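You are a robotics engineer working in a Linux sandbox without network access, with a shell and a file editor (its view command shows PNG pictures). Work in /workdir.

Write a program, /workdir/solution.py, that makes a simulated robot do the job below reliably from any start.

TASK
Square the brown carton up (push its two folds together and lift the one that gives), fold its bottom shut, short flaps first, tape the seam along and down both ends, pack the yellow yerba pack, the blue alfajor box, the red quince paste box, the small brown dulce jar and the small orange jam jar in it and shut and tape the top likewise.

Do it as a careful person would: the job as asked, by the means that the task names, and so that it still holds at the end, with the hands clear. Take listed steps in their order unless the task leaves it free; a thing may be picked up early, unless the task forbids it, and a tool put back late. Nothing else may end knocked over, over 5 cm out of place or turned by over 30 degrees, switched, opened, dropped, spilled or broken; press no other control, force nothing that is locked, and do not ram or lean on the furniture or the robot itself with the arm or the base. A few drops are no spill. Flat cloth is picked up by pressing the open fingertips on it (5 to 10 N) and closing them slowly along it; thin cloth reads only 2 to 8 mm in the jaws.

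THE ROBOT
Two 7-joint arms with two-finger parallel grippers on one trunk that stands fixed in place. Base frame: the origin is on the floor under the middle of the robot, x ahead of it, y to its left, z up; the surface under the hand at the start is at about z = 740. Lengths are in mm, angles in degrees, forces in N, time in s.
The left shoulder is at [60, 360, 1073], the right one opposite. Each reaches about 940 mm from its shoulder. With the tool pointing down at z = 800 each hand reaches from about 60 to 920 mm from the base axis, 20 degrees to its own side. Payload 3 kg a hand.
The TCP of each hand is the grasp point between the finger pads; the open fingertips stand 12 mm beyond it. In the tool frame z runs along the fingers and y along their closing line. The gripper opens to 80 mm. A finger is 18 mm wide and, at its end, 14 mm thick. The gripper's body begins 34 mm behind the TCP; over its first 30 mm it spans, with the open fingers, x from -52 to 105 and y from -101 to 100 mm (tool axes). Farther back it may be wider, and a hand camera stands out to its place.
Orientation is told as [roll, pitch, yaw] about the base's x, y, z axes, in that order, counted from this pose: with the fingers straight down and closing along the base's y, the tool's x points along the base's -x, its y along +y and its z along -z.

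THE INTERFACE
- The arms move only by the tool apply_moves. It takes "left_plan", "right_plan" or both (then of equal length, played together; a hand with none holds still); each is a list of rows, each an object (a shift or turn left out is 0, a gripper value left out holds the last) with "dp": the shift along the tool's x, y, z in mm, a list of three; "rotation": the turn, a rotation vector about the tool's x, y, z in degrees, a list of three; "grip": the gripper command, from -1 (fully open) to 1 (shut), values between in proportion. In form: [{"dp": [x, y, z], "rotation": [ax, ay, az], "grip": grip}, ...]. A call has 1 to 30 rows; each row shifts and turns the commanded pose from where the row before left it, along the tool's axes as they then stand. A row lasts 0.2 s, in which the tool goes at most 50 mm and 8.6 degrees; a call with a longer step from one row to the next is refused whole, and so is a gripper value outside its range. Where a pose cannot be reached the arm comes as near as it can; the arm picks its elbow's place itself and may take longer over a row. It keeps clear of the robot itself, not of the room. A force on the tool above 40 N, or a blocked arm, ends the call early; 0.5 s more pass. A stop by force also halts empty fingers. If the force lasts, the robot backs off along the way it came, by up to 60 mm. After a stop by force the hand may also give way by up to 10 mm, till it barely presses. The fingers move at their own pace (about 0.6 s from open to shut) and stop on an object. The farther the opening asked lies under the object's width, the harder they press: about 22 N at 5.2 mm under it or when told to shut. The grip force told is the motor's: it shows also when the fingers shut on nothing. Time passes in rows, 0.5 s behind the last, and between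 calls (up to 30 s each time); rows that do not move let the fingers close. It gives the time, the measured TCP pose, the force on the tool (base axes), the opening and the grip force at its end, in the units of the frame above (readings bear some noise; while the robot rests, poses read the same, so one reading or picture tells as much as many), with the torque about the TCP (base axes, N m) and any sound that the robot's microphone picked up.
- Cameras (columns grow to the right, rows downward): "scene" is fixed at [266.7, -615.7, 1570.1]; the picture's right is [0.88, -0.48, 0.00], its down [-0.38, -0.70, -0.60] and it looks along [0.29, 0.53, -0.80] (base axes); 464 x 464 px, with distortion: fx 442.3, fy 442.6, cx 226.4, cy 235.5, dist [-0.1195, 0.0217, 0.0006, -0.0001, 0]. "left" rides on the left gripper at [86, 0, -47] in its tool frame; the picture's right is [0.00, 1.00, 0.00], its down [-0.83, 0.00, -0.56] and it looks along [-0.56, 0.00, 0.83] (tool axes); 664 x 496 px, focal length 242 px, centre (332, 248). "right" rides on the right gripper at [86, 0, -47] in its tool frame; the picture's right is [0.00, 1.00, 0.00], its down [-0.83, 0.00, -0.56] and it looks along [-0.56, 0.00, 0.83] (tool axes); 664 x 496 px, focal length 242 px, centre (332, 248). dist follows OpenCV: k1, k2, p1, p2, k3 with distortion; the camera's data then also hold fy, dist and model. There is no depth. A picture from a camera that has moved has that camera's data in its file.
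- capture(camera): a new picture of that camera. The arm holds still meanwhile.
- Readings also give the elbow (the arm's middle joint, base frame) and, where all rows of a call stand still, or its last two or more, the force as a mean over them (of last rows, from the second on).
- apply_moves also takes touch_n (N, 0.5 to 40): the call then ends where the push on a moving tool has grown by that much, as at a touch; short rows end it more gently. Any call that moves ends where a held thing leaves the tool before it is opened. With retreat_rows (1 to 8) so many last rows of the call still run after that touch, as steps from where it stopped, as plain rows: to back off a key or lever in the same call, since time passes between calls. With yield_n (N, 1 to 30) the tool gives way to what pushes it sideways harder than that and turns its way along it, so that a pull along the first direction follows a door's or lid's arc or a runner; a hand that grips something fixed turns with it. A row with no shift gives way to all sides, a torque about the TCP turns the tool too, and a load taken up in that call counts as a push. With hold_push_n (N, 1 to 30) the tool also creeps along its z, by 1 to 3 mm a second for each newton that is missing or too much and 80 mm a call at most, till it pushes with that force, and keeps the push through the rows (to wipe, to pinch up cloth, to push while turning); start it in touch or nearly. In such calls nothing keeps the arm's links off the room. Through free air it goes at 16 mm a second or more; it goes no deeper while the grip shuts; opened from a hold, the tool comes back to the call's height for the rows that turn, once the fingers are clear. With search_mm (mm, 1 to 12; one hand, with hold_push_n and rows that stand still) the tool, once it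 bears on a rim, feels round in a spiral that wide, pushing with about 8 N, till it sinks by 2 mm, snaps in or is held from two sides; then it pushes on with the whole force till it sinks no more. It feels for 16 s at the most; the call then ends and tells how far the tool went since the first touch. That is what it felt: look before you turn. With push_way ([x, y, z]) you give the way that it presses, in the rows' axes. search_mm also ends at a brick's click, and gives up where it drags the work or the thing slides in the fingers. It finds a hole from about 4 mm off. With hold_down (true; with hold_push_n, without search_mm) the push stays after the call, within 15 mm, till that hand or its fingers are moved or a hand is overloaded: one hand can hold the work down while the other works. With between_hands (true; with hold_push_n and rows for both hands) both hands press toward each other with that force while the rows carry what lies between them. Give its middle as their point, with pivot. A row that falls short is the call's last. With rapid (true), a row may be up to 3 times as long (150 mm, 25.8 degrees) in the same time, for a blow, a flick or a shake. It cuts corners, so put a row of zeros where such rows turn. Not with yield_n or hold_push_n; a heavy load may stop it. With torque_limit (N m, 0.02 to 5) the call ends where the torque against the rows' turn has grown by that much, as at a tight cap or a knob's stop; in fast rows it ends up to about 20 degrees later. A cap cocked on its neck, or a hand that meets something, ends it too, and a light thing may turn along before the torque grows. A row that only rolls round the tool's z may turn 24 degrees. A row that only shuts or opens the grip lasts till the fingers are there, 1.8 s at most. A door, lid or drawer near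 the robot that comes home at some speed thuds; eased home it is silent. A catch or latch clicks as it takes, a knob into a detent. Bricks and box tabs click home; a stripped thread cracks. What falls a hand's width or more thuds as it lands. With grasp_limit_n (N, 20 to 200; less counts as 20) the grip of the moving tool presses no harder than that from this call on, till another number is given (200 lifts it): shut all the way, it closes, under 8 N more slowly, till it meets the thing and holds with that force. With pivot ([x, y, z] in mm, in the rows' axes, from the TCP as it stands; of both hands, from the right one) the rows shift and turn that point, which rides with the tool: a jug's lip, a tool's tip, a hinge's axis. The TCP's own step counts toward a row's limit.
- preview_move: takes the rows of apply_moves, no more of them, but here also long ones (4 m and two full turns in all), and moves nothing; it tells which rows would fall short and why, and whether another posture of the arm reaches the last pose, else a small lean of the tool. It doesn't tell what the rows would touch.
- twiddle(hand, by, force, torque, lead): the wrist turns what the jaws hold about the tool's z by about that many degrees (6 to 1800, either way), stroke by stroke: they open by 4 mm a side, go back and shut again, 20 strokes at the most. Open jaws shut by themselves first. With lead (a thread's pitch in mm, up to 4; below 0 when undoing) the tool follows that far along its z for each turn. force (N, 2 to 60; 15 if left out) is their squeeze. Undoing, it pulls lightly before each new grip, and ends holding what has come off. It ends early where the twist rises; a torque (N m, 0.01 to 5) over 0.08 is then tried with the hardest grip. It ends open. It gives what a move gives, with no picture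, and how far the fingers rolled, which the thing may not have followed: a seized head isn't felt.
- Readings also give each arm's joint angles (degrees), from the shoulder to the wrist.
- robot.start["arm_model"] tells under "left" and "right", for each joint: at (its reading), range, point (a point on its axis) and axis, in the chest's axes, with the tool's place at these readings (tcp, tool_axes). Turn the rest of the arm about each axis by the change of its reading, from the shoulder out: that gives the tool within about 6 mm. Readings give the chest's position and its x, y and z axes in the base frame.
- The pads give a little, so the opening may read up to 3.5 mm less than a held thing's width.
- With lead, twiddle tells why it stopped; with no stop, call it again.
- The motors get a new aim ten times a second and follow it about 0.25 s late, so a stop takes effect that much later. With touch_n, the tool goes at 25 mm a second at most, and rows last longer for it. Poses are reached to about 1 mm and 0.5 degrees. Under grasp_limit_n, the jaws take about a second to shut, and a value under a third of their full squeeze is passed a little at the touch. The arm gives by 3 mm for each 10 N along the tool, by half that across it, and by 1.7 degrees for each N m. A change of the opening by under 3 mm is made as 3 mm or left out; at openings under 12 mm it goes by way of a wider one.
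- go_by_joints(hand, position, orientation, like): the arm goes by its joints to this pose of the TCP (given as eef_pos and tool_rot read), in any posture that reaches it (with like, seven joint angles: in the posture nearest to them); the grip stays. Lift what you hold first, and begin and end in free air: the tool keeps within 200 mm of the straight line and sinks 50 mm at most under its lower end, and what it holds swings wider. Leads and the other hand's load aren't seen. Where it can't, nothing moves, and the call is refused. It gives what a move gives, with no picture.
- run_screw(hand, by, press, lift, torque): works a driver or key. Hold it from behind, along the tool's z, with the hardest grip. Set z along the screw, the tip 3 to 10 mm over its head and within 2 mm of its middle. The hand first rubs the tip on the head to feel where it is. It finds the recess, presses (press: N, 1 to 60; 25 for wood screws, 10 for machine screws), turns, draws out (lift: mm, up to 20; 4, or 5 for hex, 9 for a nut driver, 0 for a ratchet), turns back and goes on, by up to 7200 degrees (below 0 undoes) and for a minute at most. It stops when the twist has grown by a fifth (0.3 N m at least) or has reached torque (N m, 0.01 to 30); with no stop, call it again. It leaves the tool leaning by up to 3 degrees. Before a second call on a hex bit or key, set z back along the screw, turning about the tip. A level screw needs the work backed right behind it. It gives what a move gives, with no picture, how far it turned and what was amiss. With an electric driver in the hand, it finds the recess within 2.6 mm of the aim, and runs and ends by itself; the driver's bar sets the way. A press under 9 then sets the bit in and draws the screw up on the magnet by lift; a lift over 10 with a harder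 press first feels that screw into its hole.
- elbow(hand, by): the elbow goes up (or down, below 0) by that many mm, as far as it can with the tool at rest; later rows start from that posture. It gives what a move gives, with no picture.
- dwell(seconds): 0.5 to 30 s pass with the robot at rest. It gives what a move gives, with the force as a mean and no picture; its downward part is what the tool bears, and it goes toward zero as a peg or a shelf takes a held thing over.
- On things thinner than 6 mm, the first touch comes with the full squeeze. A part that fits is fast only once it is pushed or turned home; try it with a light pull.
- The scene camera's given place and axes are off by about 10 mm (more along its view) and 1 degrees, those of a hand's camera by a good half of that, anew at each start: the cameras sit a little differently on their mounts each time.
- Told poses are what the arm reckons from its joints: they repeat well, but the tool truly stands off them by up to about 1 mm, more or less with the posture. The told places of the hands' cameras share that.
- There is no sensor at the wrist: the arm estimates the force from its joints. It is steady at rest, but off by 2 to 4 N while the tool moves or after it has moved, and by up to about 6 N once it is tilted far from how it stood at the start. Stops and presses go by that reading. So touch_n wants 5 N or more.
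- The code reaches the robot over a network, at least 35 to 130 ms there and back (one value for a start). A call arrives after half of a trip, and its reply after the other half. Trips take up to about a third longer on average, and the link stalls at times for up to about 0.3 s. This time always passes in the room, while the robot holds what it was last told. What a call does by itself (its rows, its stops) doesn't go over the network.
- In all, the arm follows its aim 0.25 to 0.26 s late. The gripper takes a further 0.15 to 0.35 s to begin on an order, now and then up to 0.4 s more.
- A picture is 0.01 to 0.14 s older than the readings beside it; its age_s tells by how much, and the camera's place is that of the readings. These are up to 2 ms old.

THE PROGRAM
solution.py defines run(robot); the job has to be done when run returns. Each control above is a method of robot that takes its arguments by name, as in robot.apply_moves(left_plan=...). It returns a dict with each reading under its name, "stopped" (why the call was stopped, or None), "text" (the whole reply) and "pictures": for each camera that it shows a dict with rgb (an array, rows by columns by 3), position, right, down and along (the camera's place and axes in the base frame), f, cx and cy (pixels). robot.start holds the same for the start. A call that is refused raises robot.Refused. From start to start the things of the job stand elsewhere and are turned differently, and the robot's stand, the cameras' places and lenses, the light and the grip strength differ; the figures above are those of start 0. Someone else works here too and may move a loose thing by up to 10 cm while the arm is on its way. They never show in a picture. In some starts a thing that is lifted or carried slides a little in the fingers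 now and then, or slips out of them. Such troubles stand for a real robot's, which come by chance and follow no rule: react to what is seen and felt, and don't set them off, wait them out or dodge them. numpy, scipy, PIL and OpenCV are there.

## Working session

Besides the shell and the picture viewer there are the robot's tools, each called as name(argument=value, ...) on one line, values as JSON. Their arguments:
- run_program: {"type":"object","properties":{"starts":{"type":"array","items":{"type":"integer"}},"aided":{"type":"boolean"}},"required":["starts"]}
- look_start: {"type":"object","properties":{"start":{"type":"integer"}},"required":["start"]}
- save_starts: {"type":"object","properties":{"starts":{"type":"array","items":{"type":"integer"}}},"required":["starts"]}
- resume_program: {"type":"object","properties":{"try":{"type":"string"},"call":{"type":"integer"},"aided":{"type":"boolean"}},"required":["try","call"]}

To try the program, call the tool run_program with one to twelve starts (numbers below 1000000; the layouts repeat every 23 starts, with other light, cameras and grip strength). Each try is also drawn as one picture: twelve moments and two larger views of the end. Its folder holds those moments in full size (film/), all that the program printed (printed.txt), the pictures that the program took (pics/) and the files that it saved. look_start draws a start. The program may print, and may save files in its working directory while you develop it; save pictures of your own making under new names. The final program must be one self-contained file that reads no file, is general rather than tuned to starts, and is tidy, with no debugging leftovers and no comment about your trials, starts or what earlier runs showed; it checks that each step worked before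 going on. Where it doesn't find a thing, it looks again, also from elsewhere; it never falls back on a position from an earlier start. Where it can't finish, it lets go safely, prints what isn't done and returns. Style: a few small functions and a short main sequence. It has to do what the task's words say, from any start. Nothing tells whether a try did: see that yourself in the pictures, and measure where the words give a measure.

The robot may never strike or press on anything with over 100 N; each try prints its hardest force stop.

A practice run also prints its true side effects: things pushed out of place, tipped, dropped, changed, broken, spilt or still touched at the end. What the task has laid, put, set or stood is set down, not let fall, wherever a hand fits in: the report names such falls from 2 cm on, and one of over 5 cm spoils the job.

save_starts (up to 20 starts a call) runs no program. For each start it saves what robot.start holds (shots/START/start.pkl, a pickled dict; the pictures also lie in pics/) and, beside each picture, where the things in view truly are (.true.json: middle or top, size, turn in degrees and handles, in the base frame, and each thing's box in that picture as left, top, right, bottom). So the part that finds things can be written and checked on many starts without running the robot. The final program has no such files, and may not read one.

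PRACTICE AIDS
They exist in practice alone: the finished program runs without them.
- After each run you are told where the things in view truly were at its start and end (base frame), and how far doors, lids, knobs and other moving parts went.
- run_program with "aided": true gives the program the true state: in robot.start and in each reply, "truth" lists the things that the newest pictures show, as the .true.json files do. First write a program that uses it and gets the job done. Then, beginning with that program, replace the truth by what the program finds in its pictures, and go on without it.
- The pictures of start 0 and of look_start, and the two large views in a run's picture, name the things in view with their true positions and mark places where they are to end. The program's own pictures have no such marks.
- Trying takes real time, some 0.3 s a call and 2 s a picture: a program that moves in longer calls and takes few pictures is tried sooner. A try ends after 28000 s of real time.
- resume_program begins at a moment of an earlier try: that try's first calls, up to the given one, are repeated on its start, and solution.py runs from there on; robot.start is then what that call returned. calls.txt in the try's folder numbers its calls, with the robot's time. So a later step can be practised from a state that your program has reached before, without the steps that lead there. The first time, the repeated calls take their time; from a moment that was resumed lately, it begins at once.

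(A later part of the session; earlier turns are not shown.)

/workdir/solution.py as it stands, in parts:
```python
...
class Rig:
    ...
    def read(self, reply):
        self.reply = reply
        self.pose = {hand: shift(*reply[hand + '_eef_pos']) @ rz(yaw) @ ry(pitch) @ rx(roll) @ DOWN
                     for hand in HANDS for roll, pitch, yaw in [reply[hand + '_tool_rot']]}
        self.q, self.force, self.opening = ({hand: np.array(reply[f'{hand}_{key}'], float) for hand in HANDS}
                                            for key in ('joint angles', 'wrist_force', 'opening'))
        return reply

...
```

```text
truly, at the start (base frame, mm): brown carton middle [610.0, -235.0, 742.0], turned -90.0 degrees; yellow yerba pack middle [567.0, 80.0, 775.0], turned 158.0 degrees; brown carton inside top [565.0, -235.0, 823.0], turned -90.0 degrees; blue alfajor box middle [533.0, -6.0, 771.0], turned 158.0 degrees; red quince paste box middle [618.0, 205.0, 767.0], turned 158.0 degrees; small brown dulce jar middle [643.0, 130.0, 779.0], turned 158.0 degrees; small orange jam jar middle [547.0, 169.0, 779.0], turned 158.0 degrees; green parts tray middle [572.0, 92.0, 746.0], turned 158.0 degrees; brown carton front bottom flap middle [519.0, -235.0, 742.0], turned to 0.0 degrees (shut 90.0, open 0.0); brown carton left bottom flap middle [523.0, -195.0, 748.0], turned to 0.0 degrees (shut 90.0, open 0.0); brown carton back bottom flap middle [519.0, -395.0, 751.0], turned to 0.0 degrees (shut 90.0, open 0.0); brown carton left wall middle [610.0, -195.0, 748.0], turned to 2.0 degrees (shut 90.0, open 0.0); brown carton back wall middle [610.0, -395.0, 751.0], turned to 178.0 degrees (shut 90.0, open 0.0); brown carton left top flap middle [697.0, -195.0,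 748.0], turned to 0.0 degrees (shut 90.0, open 0.0); brown carton front top flap middle [701.0, -235.0, 742.0], turned to 0.0 degrees (shut 90.0, open 0.0); brown carton back top flap middle [701.0, -395.0, 751.0], turned to 0.0 degrees (shut 90.0, open 0.0)
truly, at the end (base frame, mm): brown carton middle [487.0, -176.0, 792.0], turned 29.0 degrees; brown carton left top flap middle [459.0, -284.0, 839.0], turned to 89.7 degrees (shut 90.0, open 0.0); brown carton right top flap middle [602.0, -207.0, 839.0], turned to 89.7 degrees (shut 90.0, open 0.0); brown carton front top flap middle [507.0, -211.0, 843.0], turned to 90.0 degrees (shut 90.0, open 0.0); brown carton back top flap middle [553.0, -280.0, 843.0], turned to 90.0 degrees (shut 90.0, open 0.0); brown carton left wall middle [424.0, -305.0, 792.0], turned to 87.6 degrees (shut 90.0, open 0.0); brown carton right wall middle [636.0, -186.0, 792.0], turned to 87.6 degrees (shut 90.0, open 0.0); brown carton back wall middle [573.0, -315.0, 792.0], turned to 92.4 degrees (shut 90.0, open 0.0); green parts tray middle [572.0, 92.0, 746.0], turned 158.0 degrees; red tape gun middle [632.0, -634.0, 769.0], turned 0.0 degrees
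truly, parts that move: brown carton front bottom flap turns from 90 (shut) to 0 (open) degrees: 0 at the start, 0 to 89.9 on the way, 89.9 at the end; brown carton left bottom flap turns from 90 (shut) to 0 (open) degrees: 0 at the start, 0 to 164.9 on the way, 89.7 at the end; brown carton back bottom flap turns from 90 (shut) to 0 (open) degrees: 0 at the start, 0 to 90 on the way, 90 at the end; brown carton left wall turns from 90 (shut) to 0 (open) degrees: 2 at the start, 2 to 134.3 on the way, 87.6 at the end; brown carton back wall turns from 90 (shut) to 0 (open) degrees: 178 at the start, 45.7 to 178 on the way, 92.4 at the end; brown carton left top flap turns from 90 (shut) to 0 (open) degrees: 0 at the start, -2 to 99.4 on the way, 89.7 at the end; brown carton front top flap turns from 90 (shut) to 0 (open) degrees: 0 at the start, -63.9 to 90.1 on the way, 90 at the end; brown carton back top flap turns from 90 (shut) to 0 (open) degrees: 0 at the start, -66.8 to 90 on the way, 90 at the end
The carton is packed and taped.

start 7019: the program ran to its end; ended at 1210 s after 698 calls; force stops 0; side effects: none; picture: runs/134_start7019/film.png
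truly, at the start (base frame, mm): brown carton middle [619.0, -287.0, 742.0], turned -66.0 degrees; yellow yerba pack middle [812.0, 95.0, 775.0], turned 155.0 degrees; brown carton inside top [578.0, -305.0, 823.0], turned -66.0 degrees; blue alfajor box middle [773.0, 12.0, 771.0], turned 155.0 degrees; red quince paste box middle [869.0, 218.0, 767.0], turned 155.0 degrees; small brown dulce jar middle [891.0, 141.0, 779.0], turned 155.0 degrees; small orange jam jar middle [796.0, 185.0, 779.0], turned 155.0 degrees; brown carton left bottom flap middle [523.0, -285.0, 748.0], turned to 0.0 degrees (shut 90.0, open 0.0); brown carton front bottom flap middle [536.0, -324.0, 742.0], turned to 0.0 degrees (shut 90.0, open 0.0); brown carton left wall middle [603.0, -250.0, 748.0], turned to 2.0 degrees (shut 90.0, open 0.0); brown carton back bottom flap middle [600.0, -470.0, 751.0], turned to 0.0 degrees (shut 90.0, open 0.0); brown carton back wall middle [683.0, -434.0, 751.0], turned to 178.0 degrees (shut 90.0, open 0.0); brown carton left top flap middle [683.0, -215.0, 748.0], turned to 0.0 degrees (shut 90.0, open 0.0); brown carton front top flap middle [703.0, -251.0, 742.0], turned to 0.0 degrees (shut 90.0, open 0.0); green parts tray middle [817.0, 107.0, 746.0], turned 155.0 degrees; brown carton back top flap middle [767.0, -397.0, 751.0], turned to 0.0 degrees (shut 90.0, open 0.0)
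truly, at the end (base frame, mm): brown carton middle [548.0, -103.0, 792.0], turned 23.0 degrees; brown carton left top flap middle [507.0, -207.0, 839.0], turned to 89.9 degrees (shut 90.0, open 0.0); brown carton right top flap middle [658.0, -148.0, 839.0], turned to 89.9 degrees (shut 90.0, open 0.0); brown carton front top flap middle [563.0, -141.0, 843.0], turned to 90.2 degrees (shut 90.0, open 0.0); brown carton back top flap middle [601.0, -214.0, 843.0], turned to 90.1 degrees (shut 90.0, open 0.0); brown carton left wall middle [470.0, -224.0, 792.0], turned to 87.6 degrees (shut 90.0, open 0.0); brown carton right wall middle [695.0, -131.0, 792.0], turned to 87.6 degrees (shut 90.0, open 0.0); brown carton back wall middle [617.0, -252.0, 792.0], turned to 92.4 degrees (shut 90.0, open 0.0); green parts tray middle [818.0, 107.0, 746.0], turned 155.0 degrees; red tape gun middle [735.0, -635.0, 769.0], turned 24.0 degrees
truly, parts that move: brown carton left bottom flap turns from 90 (shut) to 0 (open) degrees: 0 at the start, 0 to 164.8 on the way, 89.7 at the end; brown carton front bottom flap turns from 90 (shut) to 0 (open) degrees: 0 at the start, -0.3 to 90.3 on the way, 90 at the end; brown carton left wall turns from 90 (shut) to 0 (open) degrees: 2 at the start, 2 to 134.4 on the way, 87.6 at the end; brown carton back bottom flap turns from 90 (shut) to 0 (open) degrees: 0 at the start, 0 to 90.2 on the way, 90 at the end; brown carton back wall turns from 90 (shut) to 0 (open) degrees: 178 at the start, 45.6 to 178 on the way, 92.4 at the end; brown carton left top flap turns from 90 (shut) to 0 (open) degrees: 0 at the start, -0.7 to 99.1 on the way, 89.9 at the end; brown carton front top flap turns from 90 (shut) to 0 (open) degrees: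 0 at the start, -65.3 to 90.2 on the way, 90.2 at the end; brown carton back top flap turns from 90 (shut) to 0 (open) degrees: 0 at the start, -66.3 to 90.1 on the way, 90.1 at the end
The carton is packed and taped.

start 7020: the program ran to its end; ended at 1111 s after 609 calls; force stops 0; side effects: none; picture: runs/134_start7020/film.png
truly, at the start (base frame, mm): brown carton middle [598.0, -124.0, 742.0], turned -78.0 degrees; yellow yerba pack middle [677.0, 216.0, 775.0], turned -106.0 degrees; brown carton inside top [555.0, -134.0, 823.0], turned -78.0 degrees; blue alfajor box middle [766.0, 191.0, 771.0], turned -106.0 degrees; red quince paste box middle [547.0, 252.0, 767.0], turned -106.0 degrees; small brown dulce jar middle [619.0, 286.0, 779.0], turned -106.0 degrees; small orange jam jar middle [591.0, 186.0, 779.0], turned -106.0 degrees; brown carton back wall middle [632.0, -281.0, 751.0], turned to 178.0 degrees (shut 90.0, open 0.0); brown carton back top flap middle [721.0, -262.0, 751.0], turned to 0.0 degrees (shut 90.0, open 0.0); brown carton back bottom flap middle [542.0, -300.0, 751.0], turned to 0.0 degrees (shut 90.0, open 0.0); brown carton left wall middle [590.0, -85.0, 748.0], turned to 2.0 degrees (shut 90.0, open 0.0); brown carton front top flap middle [688.0, -105.0, 742.0], turned to 0.0 degrees (shut 90.0, open 0.0); brown carton front bottom flap middle [509.0, -143.0, 742.0], turned to 0.0 degrees (shut 90.0, open 0.0); brown carton left top flap middle [676.0, -67.0, 748.0], turned to 0.0 degrees (shut 90.0, open 0.0); brown carton left bottom flap middle [505.0, -103.0, 748.0], turned to 0.0 degrees (shut 90.0, open 0.0); green parts tray middle [664.0, 219.0, 746.0], turned -106.0 degrees
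truly, at the end (base frame, mm): brown carton middle [545.0, -111.0, 792.0], turned 26.0 degrees; brown carton right top flap middle [658.0, -149.0, 839.0], turned to 89.8 degrees (shut 90.0, open 0.0); brown carton left top flap middle [510.0, -217.0, 839.0], turned to 89.8 degrees (shut 90.0, open 0.0); brown carton front top flap middle [563.0, -148.0, 843.0], turned to 90.1 degrees (shut 90.0, open 0.0); brown carton back top flap middle [604.0, -219.0, 843.0], turned to 90.1 degrees (shut 90.0, open 0.0); brown carton right wall middle [694.0, -130.0, 792.0], turned to 87.6 degrees (shut 90.0, open 0.0); brown carton left wall middle [474.0, -236.0, 792.0], turned to 87.6 degrees (shut 90.0, open 0.0); brown carton back wall middle [622.0, -255.0, 792.0], turned to 92.4 degrees (shut 90.0, open 0.0); green parts tray middle [665.0, 219.0, 746.0], turned -106.0 degrees; red tape gun middle [667.0, -528.0, 769.0], turned -2.0 degrees
truly, parts that move: brown carton back wall turns from 90 (shut) to 0 (open) degrees: 178 at the start, 45.9 to 178 on the way, 92.4 at the end; brown carton back top flap turns from 90 (shut) to 0 (open) degrees: 0 at the start, -67.1 to 90.1 on the way, 90.1 at the end; brown carton back bottom flap turns from 90 (shut) to 0 (open) degrees: 0 at the start, 0 to 90.3 on the way, 90 at the end; brown carton left wall turns from 90 (shut) to 0 (open) degrees: 2 at the start, 2 to 134.1 on the way, 87.6 at the end; brown carton front top flap turns from 90 (shut) to 0 (open) degrees: 0 at the start, -64.9 to 90.1 on the way, 90.1 at the end; brown carton front bottom flap turns from 90 (shut) to 0 (open) degrees: 0 at the start, 0 to 90.3 on the way, 90 at the end; brown carton left top flap turns from 90 (shut) to 0 (open) degrees: 0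 at the start, 0 to 97.3 on the way, 89.8 at the end; brown carton left bottom flap turns from 90 (shut) to 0 (open) degrees: 0 at the start, 0 to 165.1 on the way, 89.7 at the end
The carton is packed and taped.

start 7021: the program ran to its end; ended at 1439 s after 921 calls; force stops 0; side effects: none; picture: runs/134_start7021/film.png
truly, at the start (base frame, mm): brown carton middle [606.0, -113.0, 742.0], turned -103.0 degrees; yellow yerba pack middle [654.0, 174.0, 775.0], turned 95.0 degrees; brown carton inside top [563.0, -103.0, 823.0], turned -103.0 degrees; blue alfajor box middle [562.0, 166.0, 771.0], turned 95.0 degrees; red quince paste box middle [789.0, 186.0, 767.0], turned 95.0 degrees; small brown dulce jar middle [733.0, 129.0, 779.0], turned 95.0 degrees; small orange jam jar middle [724.0, 232.0, 779.0], turned 95.0 degrees; green parts tray middle [667.0, 175.0, 746.0], turned 95.0 degrees; brown carton back top flap middle [659.0, -290.0, 751.0], turned to 0.0 degrees (shut 90.0, open 0.0); brown carton back wall middle [570.0, -269.0, 751.0], turned to 178.0 degrees (shut 90.0, open 0.0); brown carton front top flap middle [695.0, -134.0, 742.0], turned to 0.0 degrees (shut 90.0, open 0.0); brown carton left top flap middle [701.0, -94.0, 748.0], turned to 0.0 degrees (shut 90.0, open 0.0); brown carton left wall middle [616.0, -74.0, 748.0], turned to 2.0 degrees (shut 90.0, open 0.0); brown carton back bottom flap middle [481.0, -248.0, 751.0], turned to 0.0 degrees (shut 90.0, open 0.0); brown carton front bottom flap middle [518.0, -93.0, 742.0], turned to 0.0 degrees (shut 90.0, open 0.0); brown carton left bottom flap middle [530.0, -55.0, 748.0], turned to 0.0 degrees (shut 90.0, open 0.0)
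truly, at the end (base frame, mm): brown carton middle [481.0, -74.0, 792.0], turned 37.0 degrees; brown carton right top flap middle [598.0, -89.0, 839.0], turned to 89.8 degrees (shut 90.0, open 0.0); brown carton left top flap middle [467.0, -185.0, 839.0], turned to 89.8 degrees (shut 90.0, open 0.0); brown carton front top flap middle [505.0, -107.0, 843.0], turned to 90.1 degrees (shut 90.0, open 0.0); brown carton right wall middle [630.0, -64.0, 792.0], turned to 87.6 degrees (shut 90.0, open 0.0); brown carton left wall middle [436.0, -211.0, 792.0], turned to 87.6 degrees (shut 90.0, open 0.0); brown carton back top flap middle [560.0, -168.0, 843.0], turned to 90.1 degrees (shut 90.0, open 0.0); brown carton back wall middle [585.0, -200.0, 792.0], turned to 92.4 degrees (shut 90.0, open 0.0); green parts tray middle [667.0, 175.0, 746.0], turned 95.0 degrees; red tape gun middle [594.0, -532.0, 769.0], turned 15.0 degrees; carton leaflet middle [959.0, -42.0, 873.0], turned -87.0 degrees
truly, parts that move: brown carton back top flap turns from 90 (shut) to 0 (open) degrees: 0 at the start, -66.9 to 90.1 on the way, 90.1 at the end; brown carton back wall turns from 90 (shut) to 0 (open) degrees: 178 at the start, 45.6 to 178 on the way, 92.4 at the end; brown carton front top flap turns from 90 (shut) to 0 (open) degrees: 0 at the start, -65.7 to 90.1 on the way, 90.1 at the end; brown carton left top flap turns from 90 (shut) to 0 (open) degrees: 0 at the start, -0.4 to 99.5 on the way, 89.8 at the end; brown carton left wall turns from 90 (shut) to 0 (open) degrees: 2 at the start, 2 to 134.4 on the way, 87.6 at the end; brown carton back bottom flap turns from 90 (shut) to 0 (open) degrees: 0 at the start, 0 to 90.1 on the way, 90 at the end; brown carton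 front bottom flap turns from 90 (shut) to 0 (open) degrees: 0 at the start, 0 to 90.2 on the way, 90 at the end; brown carton left bottom flap turns from 90 (shut) to 0 (open) degrees: 0 at the start, 0 to 165 on the way, 89.7 at the end
Trying to tape the bottom: stopped in row 5 (right hand): the held thing left the tool; the commanded pose is now the measured one.
Trying to tape the bottom: stopped in row 5 (right hand): the held thing left the tool; the commanded pose is now the measured one.
Trying to tape the bottom: stopped in row 7 (right hand): the held thing left the tool; the commanded pose is now the measured one.
Trying to pack the alfajor box: stopped in row 10 (left hand): the force on the tool changed by as much as was asked; the commanded pose now lies on the row's line, as far along as the tool got.
The carton is packed and taped.

start 7022: the program ran to its end; ended at 1087 s after 661 calls; force stops 0; side effects: none; picture: runs/134_start7022/film.png
truly, at the start (base frame, mm): brown carton middle [621.0, -280.0, 742.0], turned -86.0 degrees; yellow yerba pack middle [667.0, 82.0, 775.0], turned -128.0 degrees; brown carton inside top [577.0, -284.0, 823.0], turned -86.0 degrees; blue alfajor box middle [739.0, 25.0, 771.0], turned -128.0 degrees; red quince paste box middle [561.0, 166.0, 767.0], turned -128.0 degrees; small brown dulce jar middle [640.0, 169.0, 779.0], turned -128.0 degrees; small orange jam jar middle [576.0, 88.0, 779.0], turned -128.0 degrees; green parts tray middle [656.0, 90.0, 746.0], turned -128.0 degrees; brown carton front bottom flap middle [530.0, -287.0, 742.0], turned to 0.0 degrees (shut 90.0, open 0.0); brown carton left bottom flap middle [531.0, -247.0, 748.0], turned to 0.0 degrees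 (shut 90.0, open 0.0); brown carton back bottom flap middle [542.0, -447.0, 751.0], turned to 0.0 degrees (shut 90.0, open 0.0); brown carton left wall middle [618.0, -240.0, 748.0], turned to 2.0 degrees (shut 90.0, open 0.0); brown carton back wall middle [633.0, -440.0, 751.0], turned to 178.0 degrees (shut 90.0, open 0.0); brown carton left top flap middle [705.0, -234.0, 748.0], turned to 0.0 degrees (shut 90.0, open 0.0); brown carton front top flap middle [712.0, -273.0, 742.0], turned to 0.0 degrees (shut 90.0, open 0.0); brown carton back top flap middle [725.0, -433.0, 751.0], turned to 0.0 degrees (shut 90.0, open 0.0)
truly, at the end (base frame, mm): brown carton middle [523.0, -125.0, 792.0], turned 27.0 degrees; brown carton left top flap middle [490.0, -232.0, 839.0], turned to 90.0 degrees (shut 90.0, open 0.0); brown carton right top flap middle [636.0, -160.0, 839.0], turned to 90.0 degrees (shut 90.0, open 0.0); brown carton back top flap middle [585.0, -231.0, 843.0], turned to 90.2 degrees (shut 90.0, open 0.0); brown carton front top flap middle [542.0, -161.0, 843.0], turned to 90.3 degrees (shut 90.0, open 0.0); brown carton right wall middle [672.0, -140.0, 792.0], turned to 87.6 degrees (shut 90.0, open 0.0); brown carton left wall middle [455.0, -252.0, 792.0], turned to 87.6 degrees (shut 90.0, open 0.0); green parts tray middle [656.0, 90.0, 746.0], turned -128.0 degrees; brown carton back wall middle [603.0, -267.0, 792.0], turned to 92.4 degrees (shut 90.0, open 0.0); red tape gun middle [676.0, -659.0, 769.0], turned 22.0 degrees
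truly, parts that move: brown carton front bottom flap turns from 90 (shut) to 0 (open) degrees: 0 at the start, -0.1 to 90.3 on the way, 90 at the end; brown carton left bottom flap turns from 90 (shut) to 0 (open) degrees: 0 at the start, 0 to 164.9 on the way, 89.7 at the end; brown carton back bottom flap turns from 90 (shut) to 0 (open) degrees: 0 at the start, 0 to 90.2 on the way, 90 at the end; brown carton left wall turns from 90 (shut) to 0 (open) degrees: 2 at the start, 2 to 134.3 on the way, 87.6 at the end; brown carton back wall turns from 90 (shut) to 0 (open) degrees: 178 at the start, 45.7 to 178 on the way, 92.4 at the end; brown carton left top flap turns from 90 (shut) to 0 (open) degrees: 0 at the start, 0 to 99.4 on the way, 90 at the end; brown carton front top flap turns from 90 (shut) to 0 (open) degrees: 0 at the start, -65 to 90.3 on the way, 90.3 at the end; brown carton back top flap turns from 90 (shut) to 0 (open) degrees: 0 at the start, -66.5 to 90.2 on the way, 90.2 at the end
The carton is packed and taped.

start 7023: the program ran to its end; ended at 1092 s after 618 calls; force stops 0; side effects: none; picture: runs/134_start7023/film.png
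truly, at the start (base frame, mm): brown carton middle [495.0, -171.0, 742.0], turned -89.0 degrees; yellow yerba pack middle [616.0, 177.0, 775.0], turned 124.0 degrees; brown carton inside top [450.0, -171.0, 823.0], turned -89.0 degrees; blue alfajor box middle [540.0, 126.0, 771.0], turned 124.0 degrees; red quince paste box middle [728.0, 252.0, 767.0], turned 124.0 degrees; small brown dulce jar middle [707.0, 175.0, 779.0], turned 124.0 degrees; small orange jam jar middle [650.0, 262.0, 779.0], turned 124.0 degrees; brown carton back top flap middle [588.0, -330.0, 751.0], turned to 0.0 degrees (shut 90.0, open 0.0); brown carton back wall middle [497.0, -331.0, 751.0], turned to 178.0 degrees (shut 90.0, open 0.0); green parts tray middle [627.0, 184.0, 746.0], turned 124.0 degrees; brown carton back bottom flap middle [405.0, -332.0, 751.0], turned to 0.0 degrees (shut 90.0, open 0.0); brown carton front top flap middle [586.0, -170.0, 742.0], turned to 0.0 degrees (shut 90.0, open 0.0); brown carton left top flap middle [582.0, -130.0, 748.0], turned to 0.0 degrees (shut 90.0, open 0.0); red tape gun middle [578.0, -529.0, 769.0], turned 7.0 degrees; brown carton left wall middle [494.0, -131.0, 748.0], turned to 2.0 degrees (shut 90.0, open 0.0); brown carton front bottom flap middle [403.0, -172.0, 742.0], turned to 0.0 degrees (shut 90.0, open 0.0)
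truly, at the end (base frame, mm): brown carton middle [493.0, -78.0, 792.0], turned 36.0 degrees; brown carton right top flap middle [610.0, -96.0, 839.0], turned to 89.8 degrees (shut 90.0, open 0.0); brown carton left top flap middle [476.0, -189.0, 839.0], turned to 89.8 degrees (shut 90.0, open 0.0); brown carton front top flap middle [516.0, -111.0, 843.0], turned to 90.1 degrees (shut 90.0, open 0.0); brown carton left wall middle [444.0, -214.0, 792.0], turned to 87.6 degrees (shut 90.0, open 0.0); brown carton back top flap middle [570.0, -174.0, 843.0], turned to 90.0 degrees (shut 90.0, open 0.0); brown carton right wall middle [642.0, -71.0, 792.0], turned to 87.6 degrees (shut 90.0, open 0.0); brown carton back wall middle [593.0, -207.0, 792.0], turned to 92.4 degrees (shut 90.0, open 0.0); green parts tray middle [627.0, 184.0, 746.0], turned 124.0 degrees; red tape gun middle [579.0, -528.0, 769.0], turned 7.0 degrees
truly, parts that move: brown carton back top flap turns from 90 (shut) to 0 (open) degrees: 0 at the start, -66.1 to 90 on the way, 90 at the end; brown carton back wall turns from 90 (shut) to 0 (open) degrees: 178 at the start, 45.7 to 178 on the way, 92.4 at the end; brown carton back bottom flap turns from 90 (shut) to 0 (open) degrees: 0 at the start, 0 to 90.3 on the way, 90 at the end; brown carton front top flap turns from 90 (shut) to 0 (open) degrees: 0 at the start, -65.9 to 90.1 on the way, 90.1 at the end; brown carton left top flap turns from 90 (shut) to 0 (open) degrees: 0 at the start, 0 to 97.1 on the way, 89.8 at the end; brown carton left wall turns from 90 (shut) to 0 (open) degrees: 2 at the start, 2 to 134.3 on the way, 87.6 at the end; brown carton front bottom flap turns from 90 (shut) to 0 (open) degrees: 0 at the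 start, 0 to 90.3 on the way, 90 at the end; brown carton left bottom flap turns from 90 (shut) to 0 (open) degrees: 0 at the start, 0 to 165 on the way, 89.7 at the end
The carton is packed and taped.
```

```bash
cd /workdir/dev; md5sum /workdir/solution.py solution_134.py; python3 vf.py /tmp/v2.png '134_*'
```

```text
56b4c9d9e9cf4c03f935e203eaaa7c3e  /workdir/solution.py
56b4c9d9e9cf4c03f935e203eaaa7c3e  solution_134.py
```

View /tmp/v2.png

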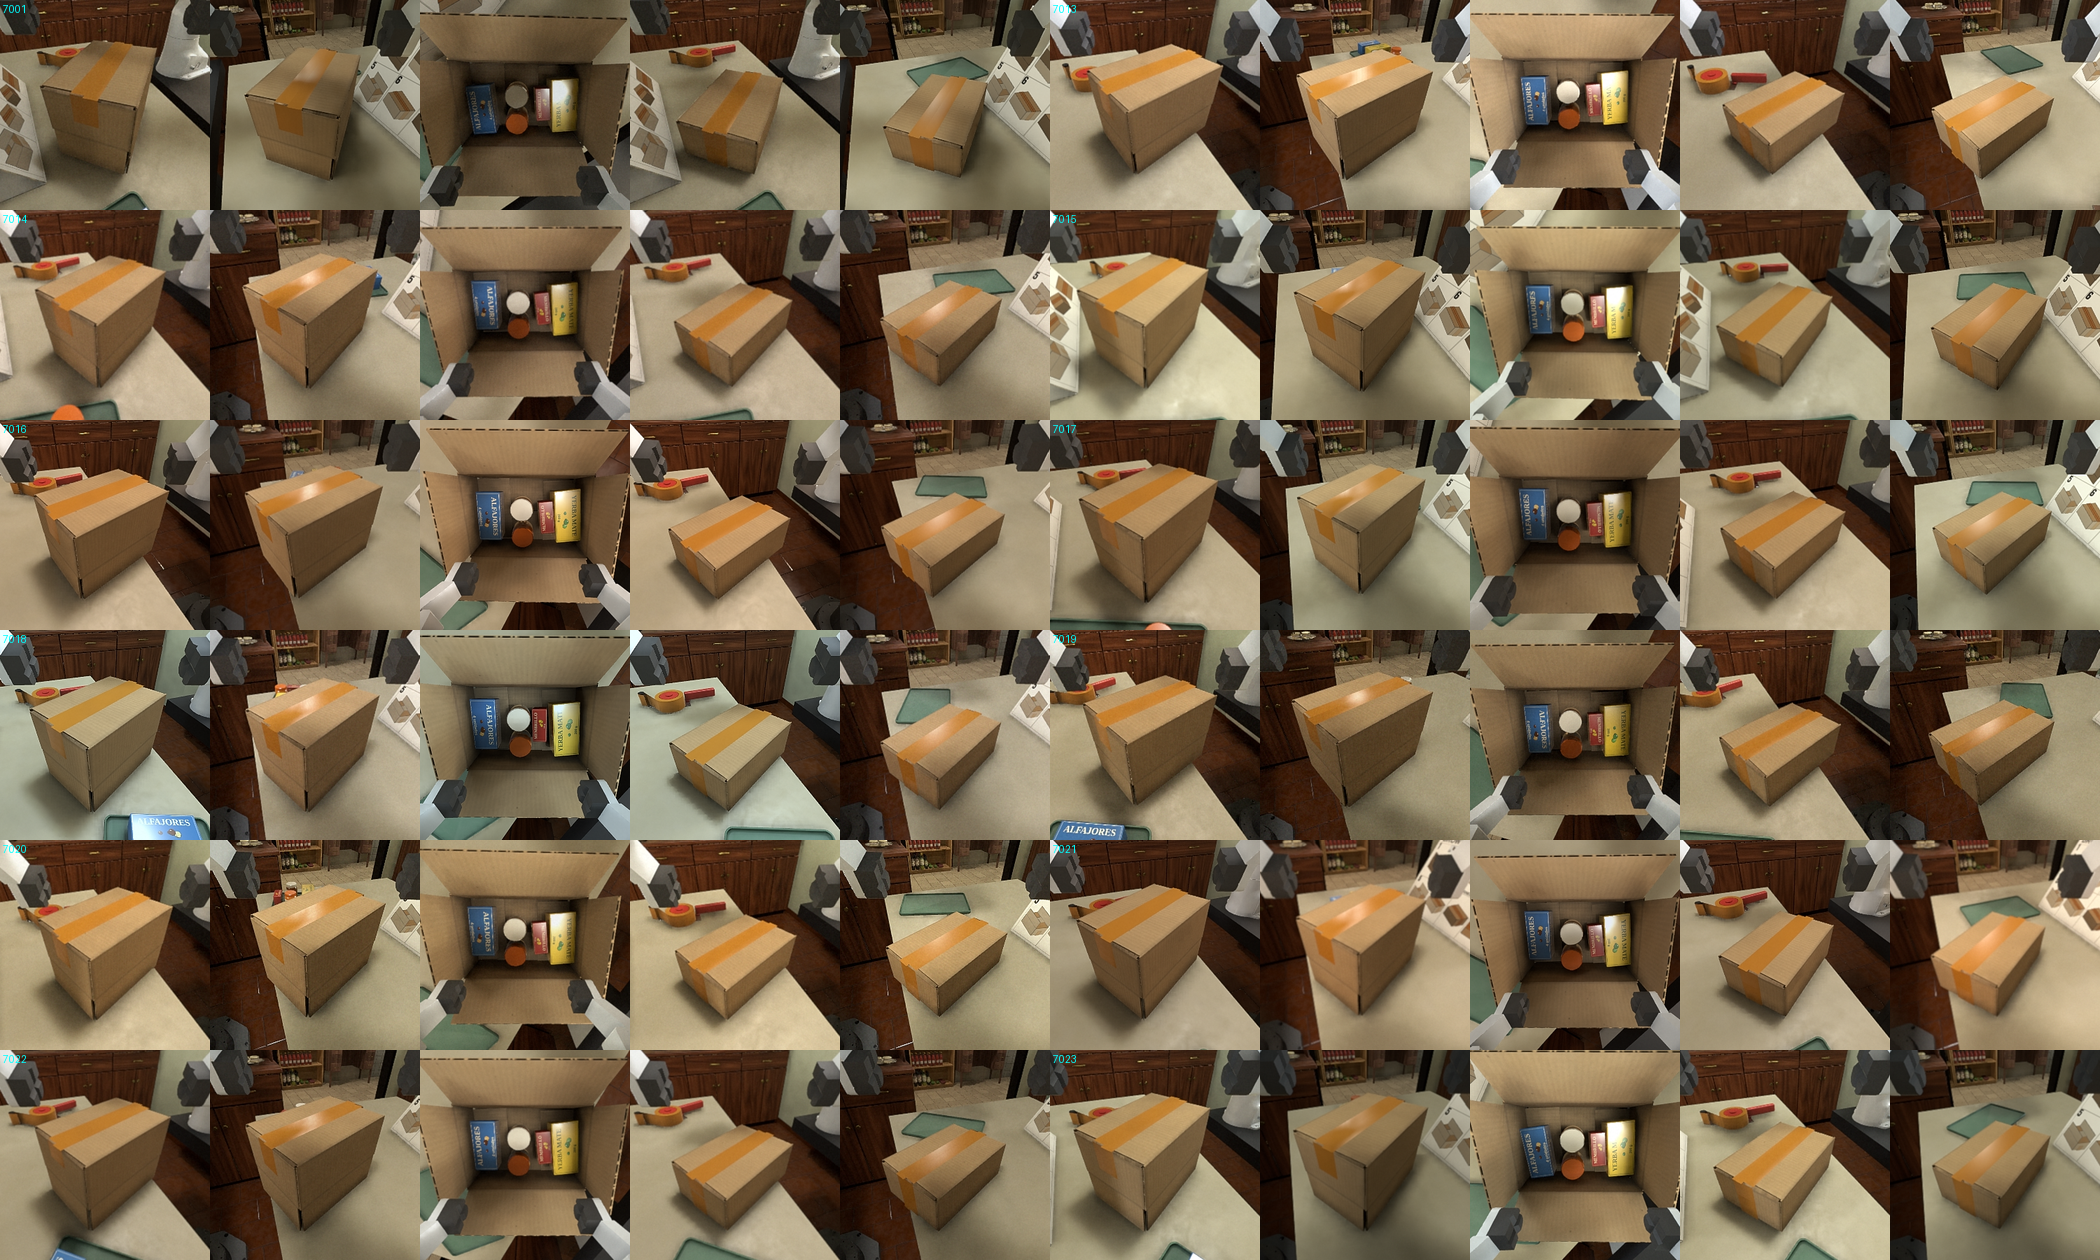

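```bash
cd /workdir; sed -n 1,22p solution.py; grep -nEi "truth|open\(|pickle|trial|debug|start [0-9]|runs/|TODO|sleep" solution.py; grep -n "print(" solution.py; python3 - <<'EOF'
import ast,re,collections
s=open('/workdir/solution.py').read(); t=ast.parse(s)
names=[n.name for n in ast.walk(t) if isinstance(n,(ast.FunctionDef,ast.ClassDef))]+[x.id for n in t.body if isinstance(n,ast.Assign) for tg in n.targets for x in ast.walk(tg) if isinstance(x,ast.Name)]
c=collections.Counter(re.findall(r'\w+',s)); print('unused:',[n for n in names if c[n]<2 and not n.startswith('__')])
print('longest:',sorted(((n.end_lineno-n.lineno+1,n.name) for n in ast.walk(t) if isinstance(n,ast.FunctionDef)),reverse=True)[:5])
EOF
```

```text
"""Squares a flat carton, shuts and tapes its bottom, packs five goods in it, and shuts and tapes its top.

The things are found by fitting models of them to the hand cameras' pictures. Each step is a set of strokes in the
carton's frame; a model of the arms chooses the site and the postures for them, and the way there. STEPS, at the
end, lists the job. Every step checks its result, and is tried again if that is wanting.
"""
import re

import cv2
import numpy as np
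from scipy.optimize import least_squares
from scipy.spatial.transform import Rotation

HANDS = ('left', 'right')


class Trouble(Exception):
    """A step did not work."""


def require(condition, complaint):
    if not condition:
1853:            print(f'Trying to {name}: {trouble}.')
1862:            print('Not done:', ', '.join(name for name, *_ in STEPS[k:]))
1864:    print('The carton is packed and taped.')
unused: ['run']
longest: [(27, 'route'), (26, 'postures'), (25, 'pack'), (25, 'choose_site'), (25, 'calibrate')]
```

run_program(starts=[7024,7025,7026,7027,7028,7029,7030,7031,7032,7033,7034,7035])

```text
start 7024: the program ran to its end; ended at 1061 s after 642 calls; force stops 0; side effects: none; picture: runs/135_start7024/film.png
truly, at the start (base frame, mm): brown carton middle [413.0, -165.0, 742.0], turned -79.0 degrees; yellow yerba pack middle [558.0, 169.0, 775.0], turned 101.0 degrees; brown carton inside top [370.0, -174.0, 823.0], turned -79.0 degrees; blue alfajor box middle [468.0, 151.0, 771.0], turned 101.0 degrees; red quince paste box middle [690.0, 196.0, 767.0], turned 101.0 degrees; small brown dulce jar middle [642.0, 133.0, 779.0], turned 101.0 degrees; small orange jam jar middle [621.0, 235.0, 779.0], turned 101.0 degrees; carton leaflet middle [721.0, -226.0, 873.0], turned -84.0 degrees; green parts tray middle [571.0, 172.0, 746.0], turned 101.0 degrees; brown carton back top flap middle [532.0, -306.0, 751.0], turned to 0.0 degrees (shut 90.0, open 0.0); brown carton right top flap middle [536.0, -346.0, 745.0], turned to -0.0 degrees (shut 90.0, open 0.0); brown carton back wall middle [443.0, -323.0, 751.0], turned to 178.0 degrees (shut 90.0, open 0.0); brown carton right wall middle [450.0, -362.0, 745.0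], turned to 2.0 degrees (shut 90.0, open 0.0); brown carton front top flap middle [503.0, -149.0, 742.0], turned to 0.0 degrees (shut 90.0, open 0.0); brown carton left top flap middle [492.0, -110.0, 748.0], turned to 0.0 degrees (shut 90.0, open 0.0); brown carton back bottom flap middle [353.0, -339.0, 751.0], turned to 0.0 degrees (shut 90.0, open 0.0)
truly, at the end (base frame, mm): brown carton middle [395.0, -72.0, 792.0], turned 48.0 degrees; brown carton right top flap middle [513.0, -64.0, 839.0], turned to 90.0 degrees (shut 90.0, open 0.0); brown carton left top flap middle [403.0, -184.0, 839.0], turned to 90.0 degrees (shut 90.0, open 0.0); brown carton right wall middle [539.0, -33.0, 792.0], turned to 87.6 degrees (shut 90.0, open 0.0); brown carton left wall middle [377.0, -215.0, 792.0], turned to 87.6 degrees (shut 90.0, open 0.0); brown carton front top flap middle [425.0, -99.0, 843.0], turned to 90.3 degrees (shut 90.0, open 0.0); brown carton back top flap middle [491.0, -149.0, 843.0], turned to 90.3 degrees (shut 90.0, open 0.0); green parts tray middle [571.0, 172.0, 746.0], turned 101.0 degrees; brown carton back wall middle [521.0, -176.0, 792.0], turned to 92.4 degrees (shut 90.0, open 0.0); red tape gun middle [423.0, -578.0, 769.0], turned 15.0 degrees; carton leaflet middle [722.0, -227.0, 873.0], turned -84.0 degrees
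truly, parts that move: brown carton back top flap turns from 90 (shut) to 0 (open) degrees: 0 at the start, -66.9 to 90.3 on the way, 90.3 at the end; brown carton right top flap turns from 90 (shut) to 0 (open) degrees: -0 at the start, -1.8 to 90 on the way, 90 at the end; brown carton back wall turns from 90 (shut) to 0 (open) degrees: 178 at the start, 45.8 to 178 on the way, 92.4 at the end; brown carton right wall turns from 90 (shut) to 0 (open) degrees: 2 at the start, 2 to 134.2 on the way, 87.6 at the end; brown carton front top flap turns from 90 (shut) to 0 (open) degrees: 0 at the start, -65.4 to 90.3 on the way, 90.3 at the end; brown carton left top flap turns from 90 (shut) to 0 (open) degrees: 0 at the start, -0.5 to 99.4 on the way, 90 at the end; brown carton back bottom flap turns from 90 (shut) to 0 (open) degrees: 0 at the start, 0 to 90.3 on the way, 90 at the end; brown carton left wall turns from 90 (shut) to 0 (open) degrees: 2 at the start, 2 to 134.2 on the way, 87.6 at the end
The carton is packed and taped.

start 7025: the program ran to its end; ended at 1122 s after 700 calls; force stops 1, the hardest at 40 N; side effects: none; picture: runs/135_start7025/film.png
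truly, at the start (base frame, mm): brown carton middle [499.0, -237.0, 742.0], turned -63.0 degrees; yellow yerba pack middle [655.0, 80.0, 775.0], turned 169.0 degrees; brown carton inside top [460.0, -257.0, 823.0], turned -63.0 degrees; blue alfajor box middle [637.0, -10.0, 771.0], turned 169.0 degrees; red quince paste box middle [680.0, 213.0, 767.0], turned 169.0 degrees; small brown dulce jar middle [720.0, 144.0, 779.0], turned 169.0 degrees; small orange jam jar middle [618.0, 164.0, 779.0], turned 169.0 degrees; green parts tray middle [657.0, 93.0, 746.0], turned 169.0 degrees; brown carton back bottom flap middle [491.0, -421.0, 751.0], turned to 0.0 degrees (shut 90.0, open 0.0); brown carton back wall middle [572.0, -379.0, 751.0], turned to 178.0 degrees (shut 90.0, open 0.0); brown carton front bottom flap middle [418.0, -278.0, 742.0], turned to 0.0 degrees (shut 90.0, open 0.0); brown carton left bottom flap middle [403.0, -241.0, 748.0], turned to 0.0 degrees (shut 90.0, open 0.0); brown carton left wall middle [481.0, -201.0, 748.0], turned to 2.0 degrees (shut 90.0, open 0.0); brown carton back top flap middle [654.0, -337.0, 751.0], turned to 0.0 degrees (shut 90.0, open 0.0); brown carton front top flap middle [581.0, -195.0, 742.0], turned to 0.0 degrees (shut 90.0, open 0.0); brown carton left top flap middle [559.0, -161.0, 748.0], turned to 0.0 degrees (shut 90.0, open 0.0)
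truly, at the end (base frame, mm): brown carton middle [469.0, -185.0, 792.0], turned 36.0 degrees; brown carton right top flap middle [587.0, -203.0, 839.0], turned to 89.8 degrees (shut 90.0, open 0.0); brown carton left top flap middle [453.0, -296.0, 839.0], turned to 89.8 degrees (shut 90.0, open 0.0); brown carton front top flap middle [493.0, -218.0, 843.0], turned to 90.1 degrees (shut 90.0, open 0.0); brown carton right wall middle [619.0, -178.0, 792.0], turned to 87.6 degrees (shut 90.0, open 0.0); brown carton back top flap middle [546.0, -281.0, 843.0], turned to 90.1 degrees (shut 90.0, open 0.0); brown carton left wall middle [421.0, -321.0, 792.0], turned to 87.6 degrees (shut 90.0, open 0.0); brown carton back wall middle [570.0, -314.0, 792.0], turned to 92.4 degrees (shut 90.0, open 0.0); green parts tray middle [657.0, 93.0, 746.0], turned 169.0 degrees; red tape gun middle [577.0, -653.0, 769.0], turned 9.0 degrees
truly, parts that move: brown carton back bottom flap turns from 90 (shut) to 0 (open) degrees: 0 at the start, 0 to 90.1 on the way, 90 at the end; brown carton back wall turns from 90 (shut) to 0 (open) degrees: 178 at the start, 47.9 to 178 on the way, 92.4 at the end; brown carton front bottom flap turns from 90 (shut) to 0 (open) degrees: 0 at the start, -0.2 to 90.2 on the way, 90 at the end; brown carton left bottom flap turns from 90 (shut) to 0 (open) degrees: 0 at the start, 0 to 165 on the way, 89.7 at the end; brown carton left wall turns from 90 (shut) to 0 (open) degrees: 2 at the start, 2 to 132.1 on the way, 87.6 at the end; brown carton back top flap turns from 90 (shut) to 0 (open) degrees: 0 at the start, -65.6 to 90.1 on the way, 90.1 at the end; brown carton front top flap turns from 90 (shut) to 0 (open) degrees: 0 at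 the start, -64.7 to 90.1 on the way, 90.1 at the end; brown carton left top flap turns from 90 (shut) to 0 (open) degrees: 0 at the start, 0 to 99.9 on the way, 89.8 at the end
Trying to square the carton: stopped in row 8 (left hand): the force on the tool passed its limit at 40 N (the readings are from after the stop); the commanded pose is now the measured one.
The carton is packed and taped.

start 7026: the program ran to its end; ended at 1045 s after 605 calls; force stops 0; side effects: none; picture: runs/135_start7026/film.png
truly, at the start (base frame, mm): brown carton middle [736.0, -260.0, 742.0], turned -92.0 degrees; yellow yerba pack middle [755.0, 106.0, 775.0], turned -8.0 degrees; brown carton inside top [692.0, -259.0, 823.0], turned -92.0 degrees; blue alfajor box middle [767.0, 197.0, 771.0], turned -8.0 degrees; red quince paste box middle [737.0, -28.0, 767.0], turned -8.0 degrees; small brown dulce jar middle [693.0, 38.0, 779.0], turned -8.0 degrees; small orange jam jar middle [796.0, 24.0, 779.0], turned -8.0 degrees; green parts tray middle [753.0, 93.0, 746.0], turned -8.0 degrees; brown carton front bottom flap middle [645.0, -258.0, 742.0], turned to 0.0 degrees (shut 90.0, open 0.0); brown carton left bottom flap middle [650.0, -218.0, 748.0], turned to 0.0 degrees (shut 90.0, open 0.0); brown carton back bottom flap middle [641.0, -418.0, 751.0], turned to 0.0 degrees (shut 90.0, open 0.0); brown carton left wall middle [737.0, -220.0, 748.0], turned to 2.0 degrees (shut 90.0, open 0.0); brown carton back wall middle [732.0, -420.0, 751.0], turned to 178.0 degrees (shut 90.0, open 0.0)
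truly, at the end (base frame, mm): brown carton middle [512.0, -137.0, 792.0], turned 30.0 degrees; brown carton right top flap middle [627.0, -167.0, 839.0], turned to 89.9 degrees (shut 90.0, open 0.0); brown carton left top flap middle [485.0, -246.0, 839.0], turned to 89.9 degrees (shut 90.0, open 0.0); brown carton front top flap middle [532.0, -172.0, 843.0], turned to 90.1 degrees (shut 90.0, open 0.0); brown carton back top flap middle [579.0, -240.0, 843.0], turned to 90.1 degrees (shut 90.0, open 0.0); brown carton right wall middle [661.0, -145.0, 792.0], turned to 87.6 degrees (shut 90.0, open 0.0); brown carton left wall middle [451.0, -268.0, 792.0], turned to 87.6 degrees (shut 90.0, open 0.0); brown carton back wall middle [600.0, -275.0, 792.0], turned to 92.4 degrees (shut 90.0, open 0.0); green parts tray middle [753.0, 93.0, 746.0], turned -8.0 degrees; red tape gun middle [653.0, -665.0, 769.0], turned -9.0 degrees
truly, parts that move: brown carton front bottom flap turns from 90 (shut) to 0 (open) degrees: 0 at the start, 0 to 90.3 on the way, 90 at the end; brown carton left bottom flap turns from 90 (shut) to 0 (open) degrees: 0 at the start, 0 to 165.2 on the way, 89.7 at the end; brown carton back bottom flap turns from 90 (shut) to 0 (open) degrees: 0 at the start, 0 to 90.3 on the way, 90 at the end; brown carton left wall turns from 90 (shut) to 0 (open) degrees: 2 at the start, 2 to 134.1 on the way, 87.6 at the end; brown carton back wall turns from 90 (shut) to 0 (open) degrees: 178 at the start, 45.9 to 178 on the way, 92.4 at the end; brown carton back top flap turns from 90 (shut) to 0 (open) degrees: 0 at the start, -66.5 to 90.1 on the way, 90.1 at the end; brown carton left top flap turns from 90 (shut) to 0 (open) degrees: 0 at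 the start, 0 to 100.2 on the way, 89.9 at the end; brown carton front top flap turns from 90 (shut) to 0 (open) degrees: 0 at the start, -65.7 to 90.2 on the way, 90.1 at the end
The carton is packed and taped.

start 7027: the program ran to its end; ended at 1089 s after 636 calls; force stops 0; side effects: none; picture: runs/135_start7027/film.png
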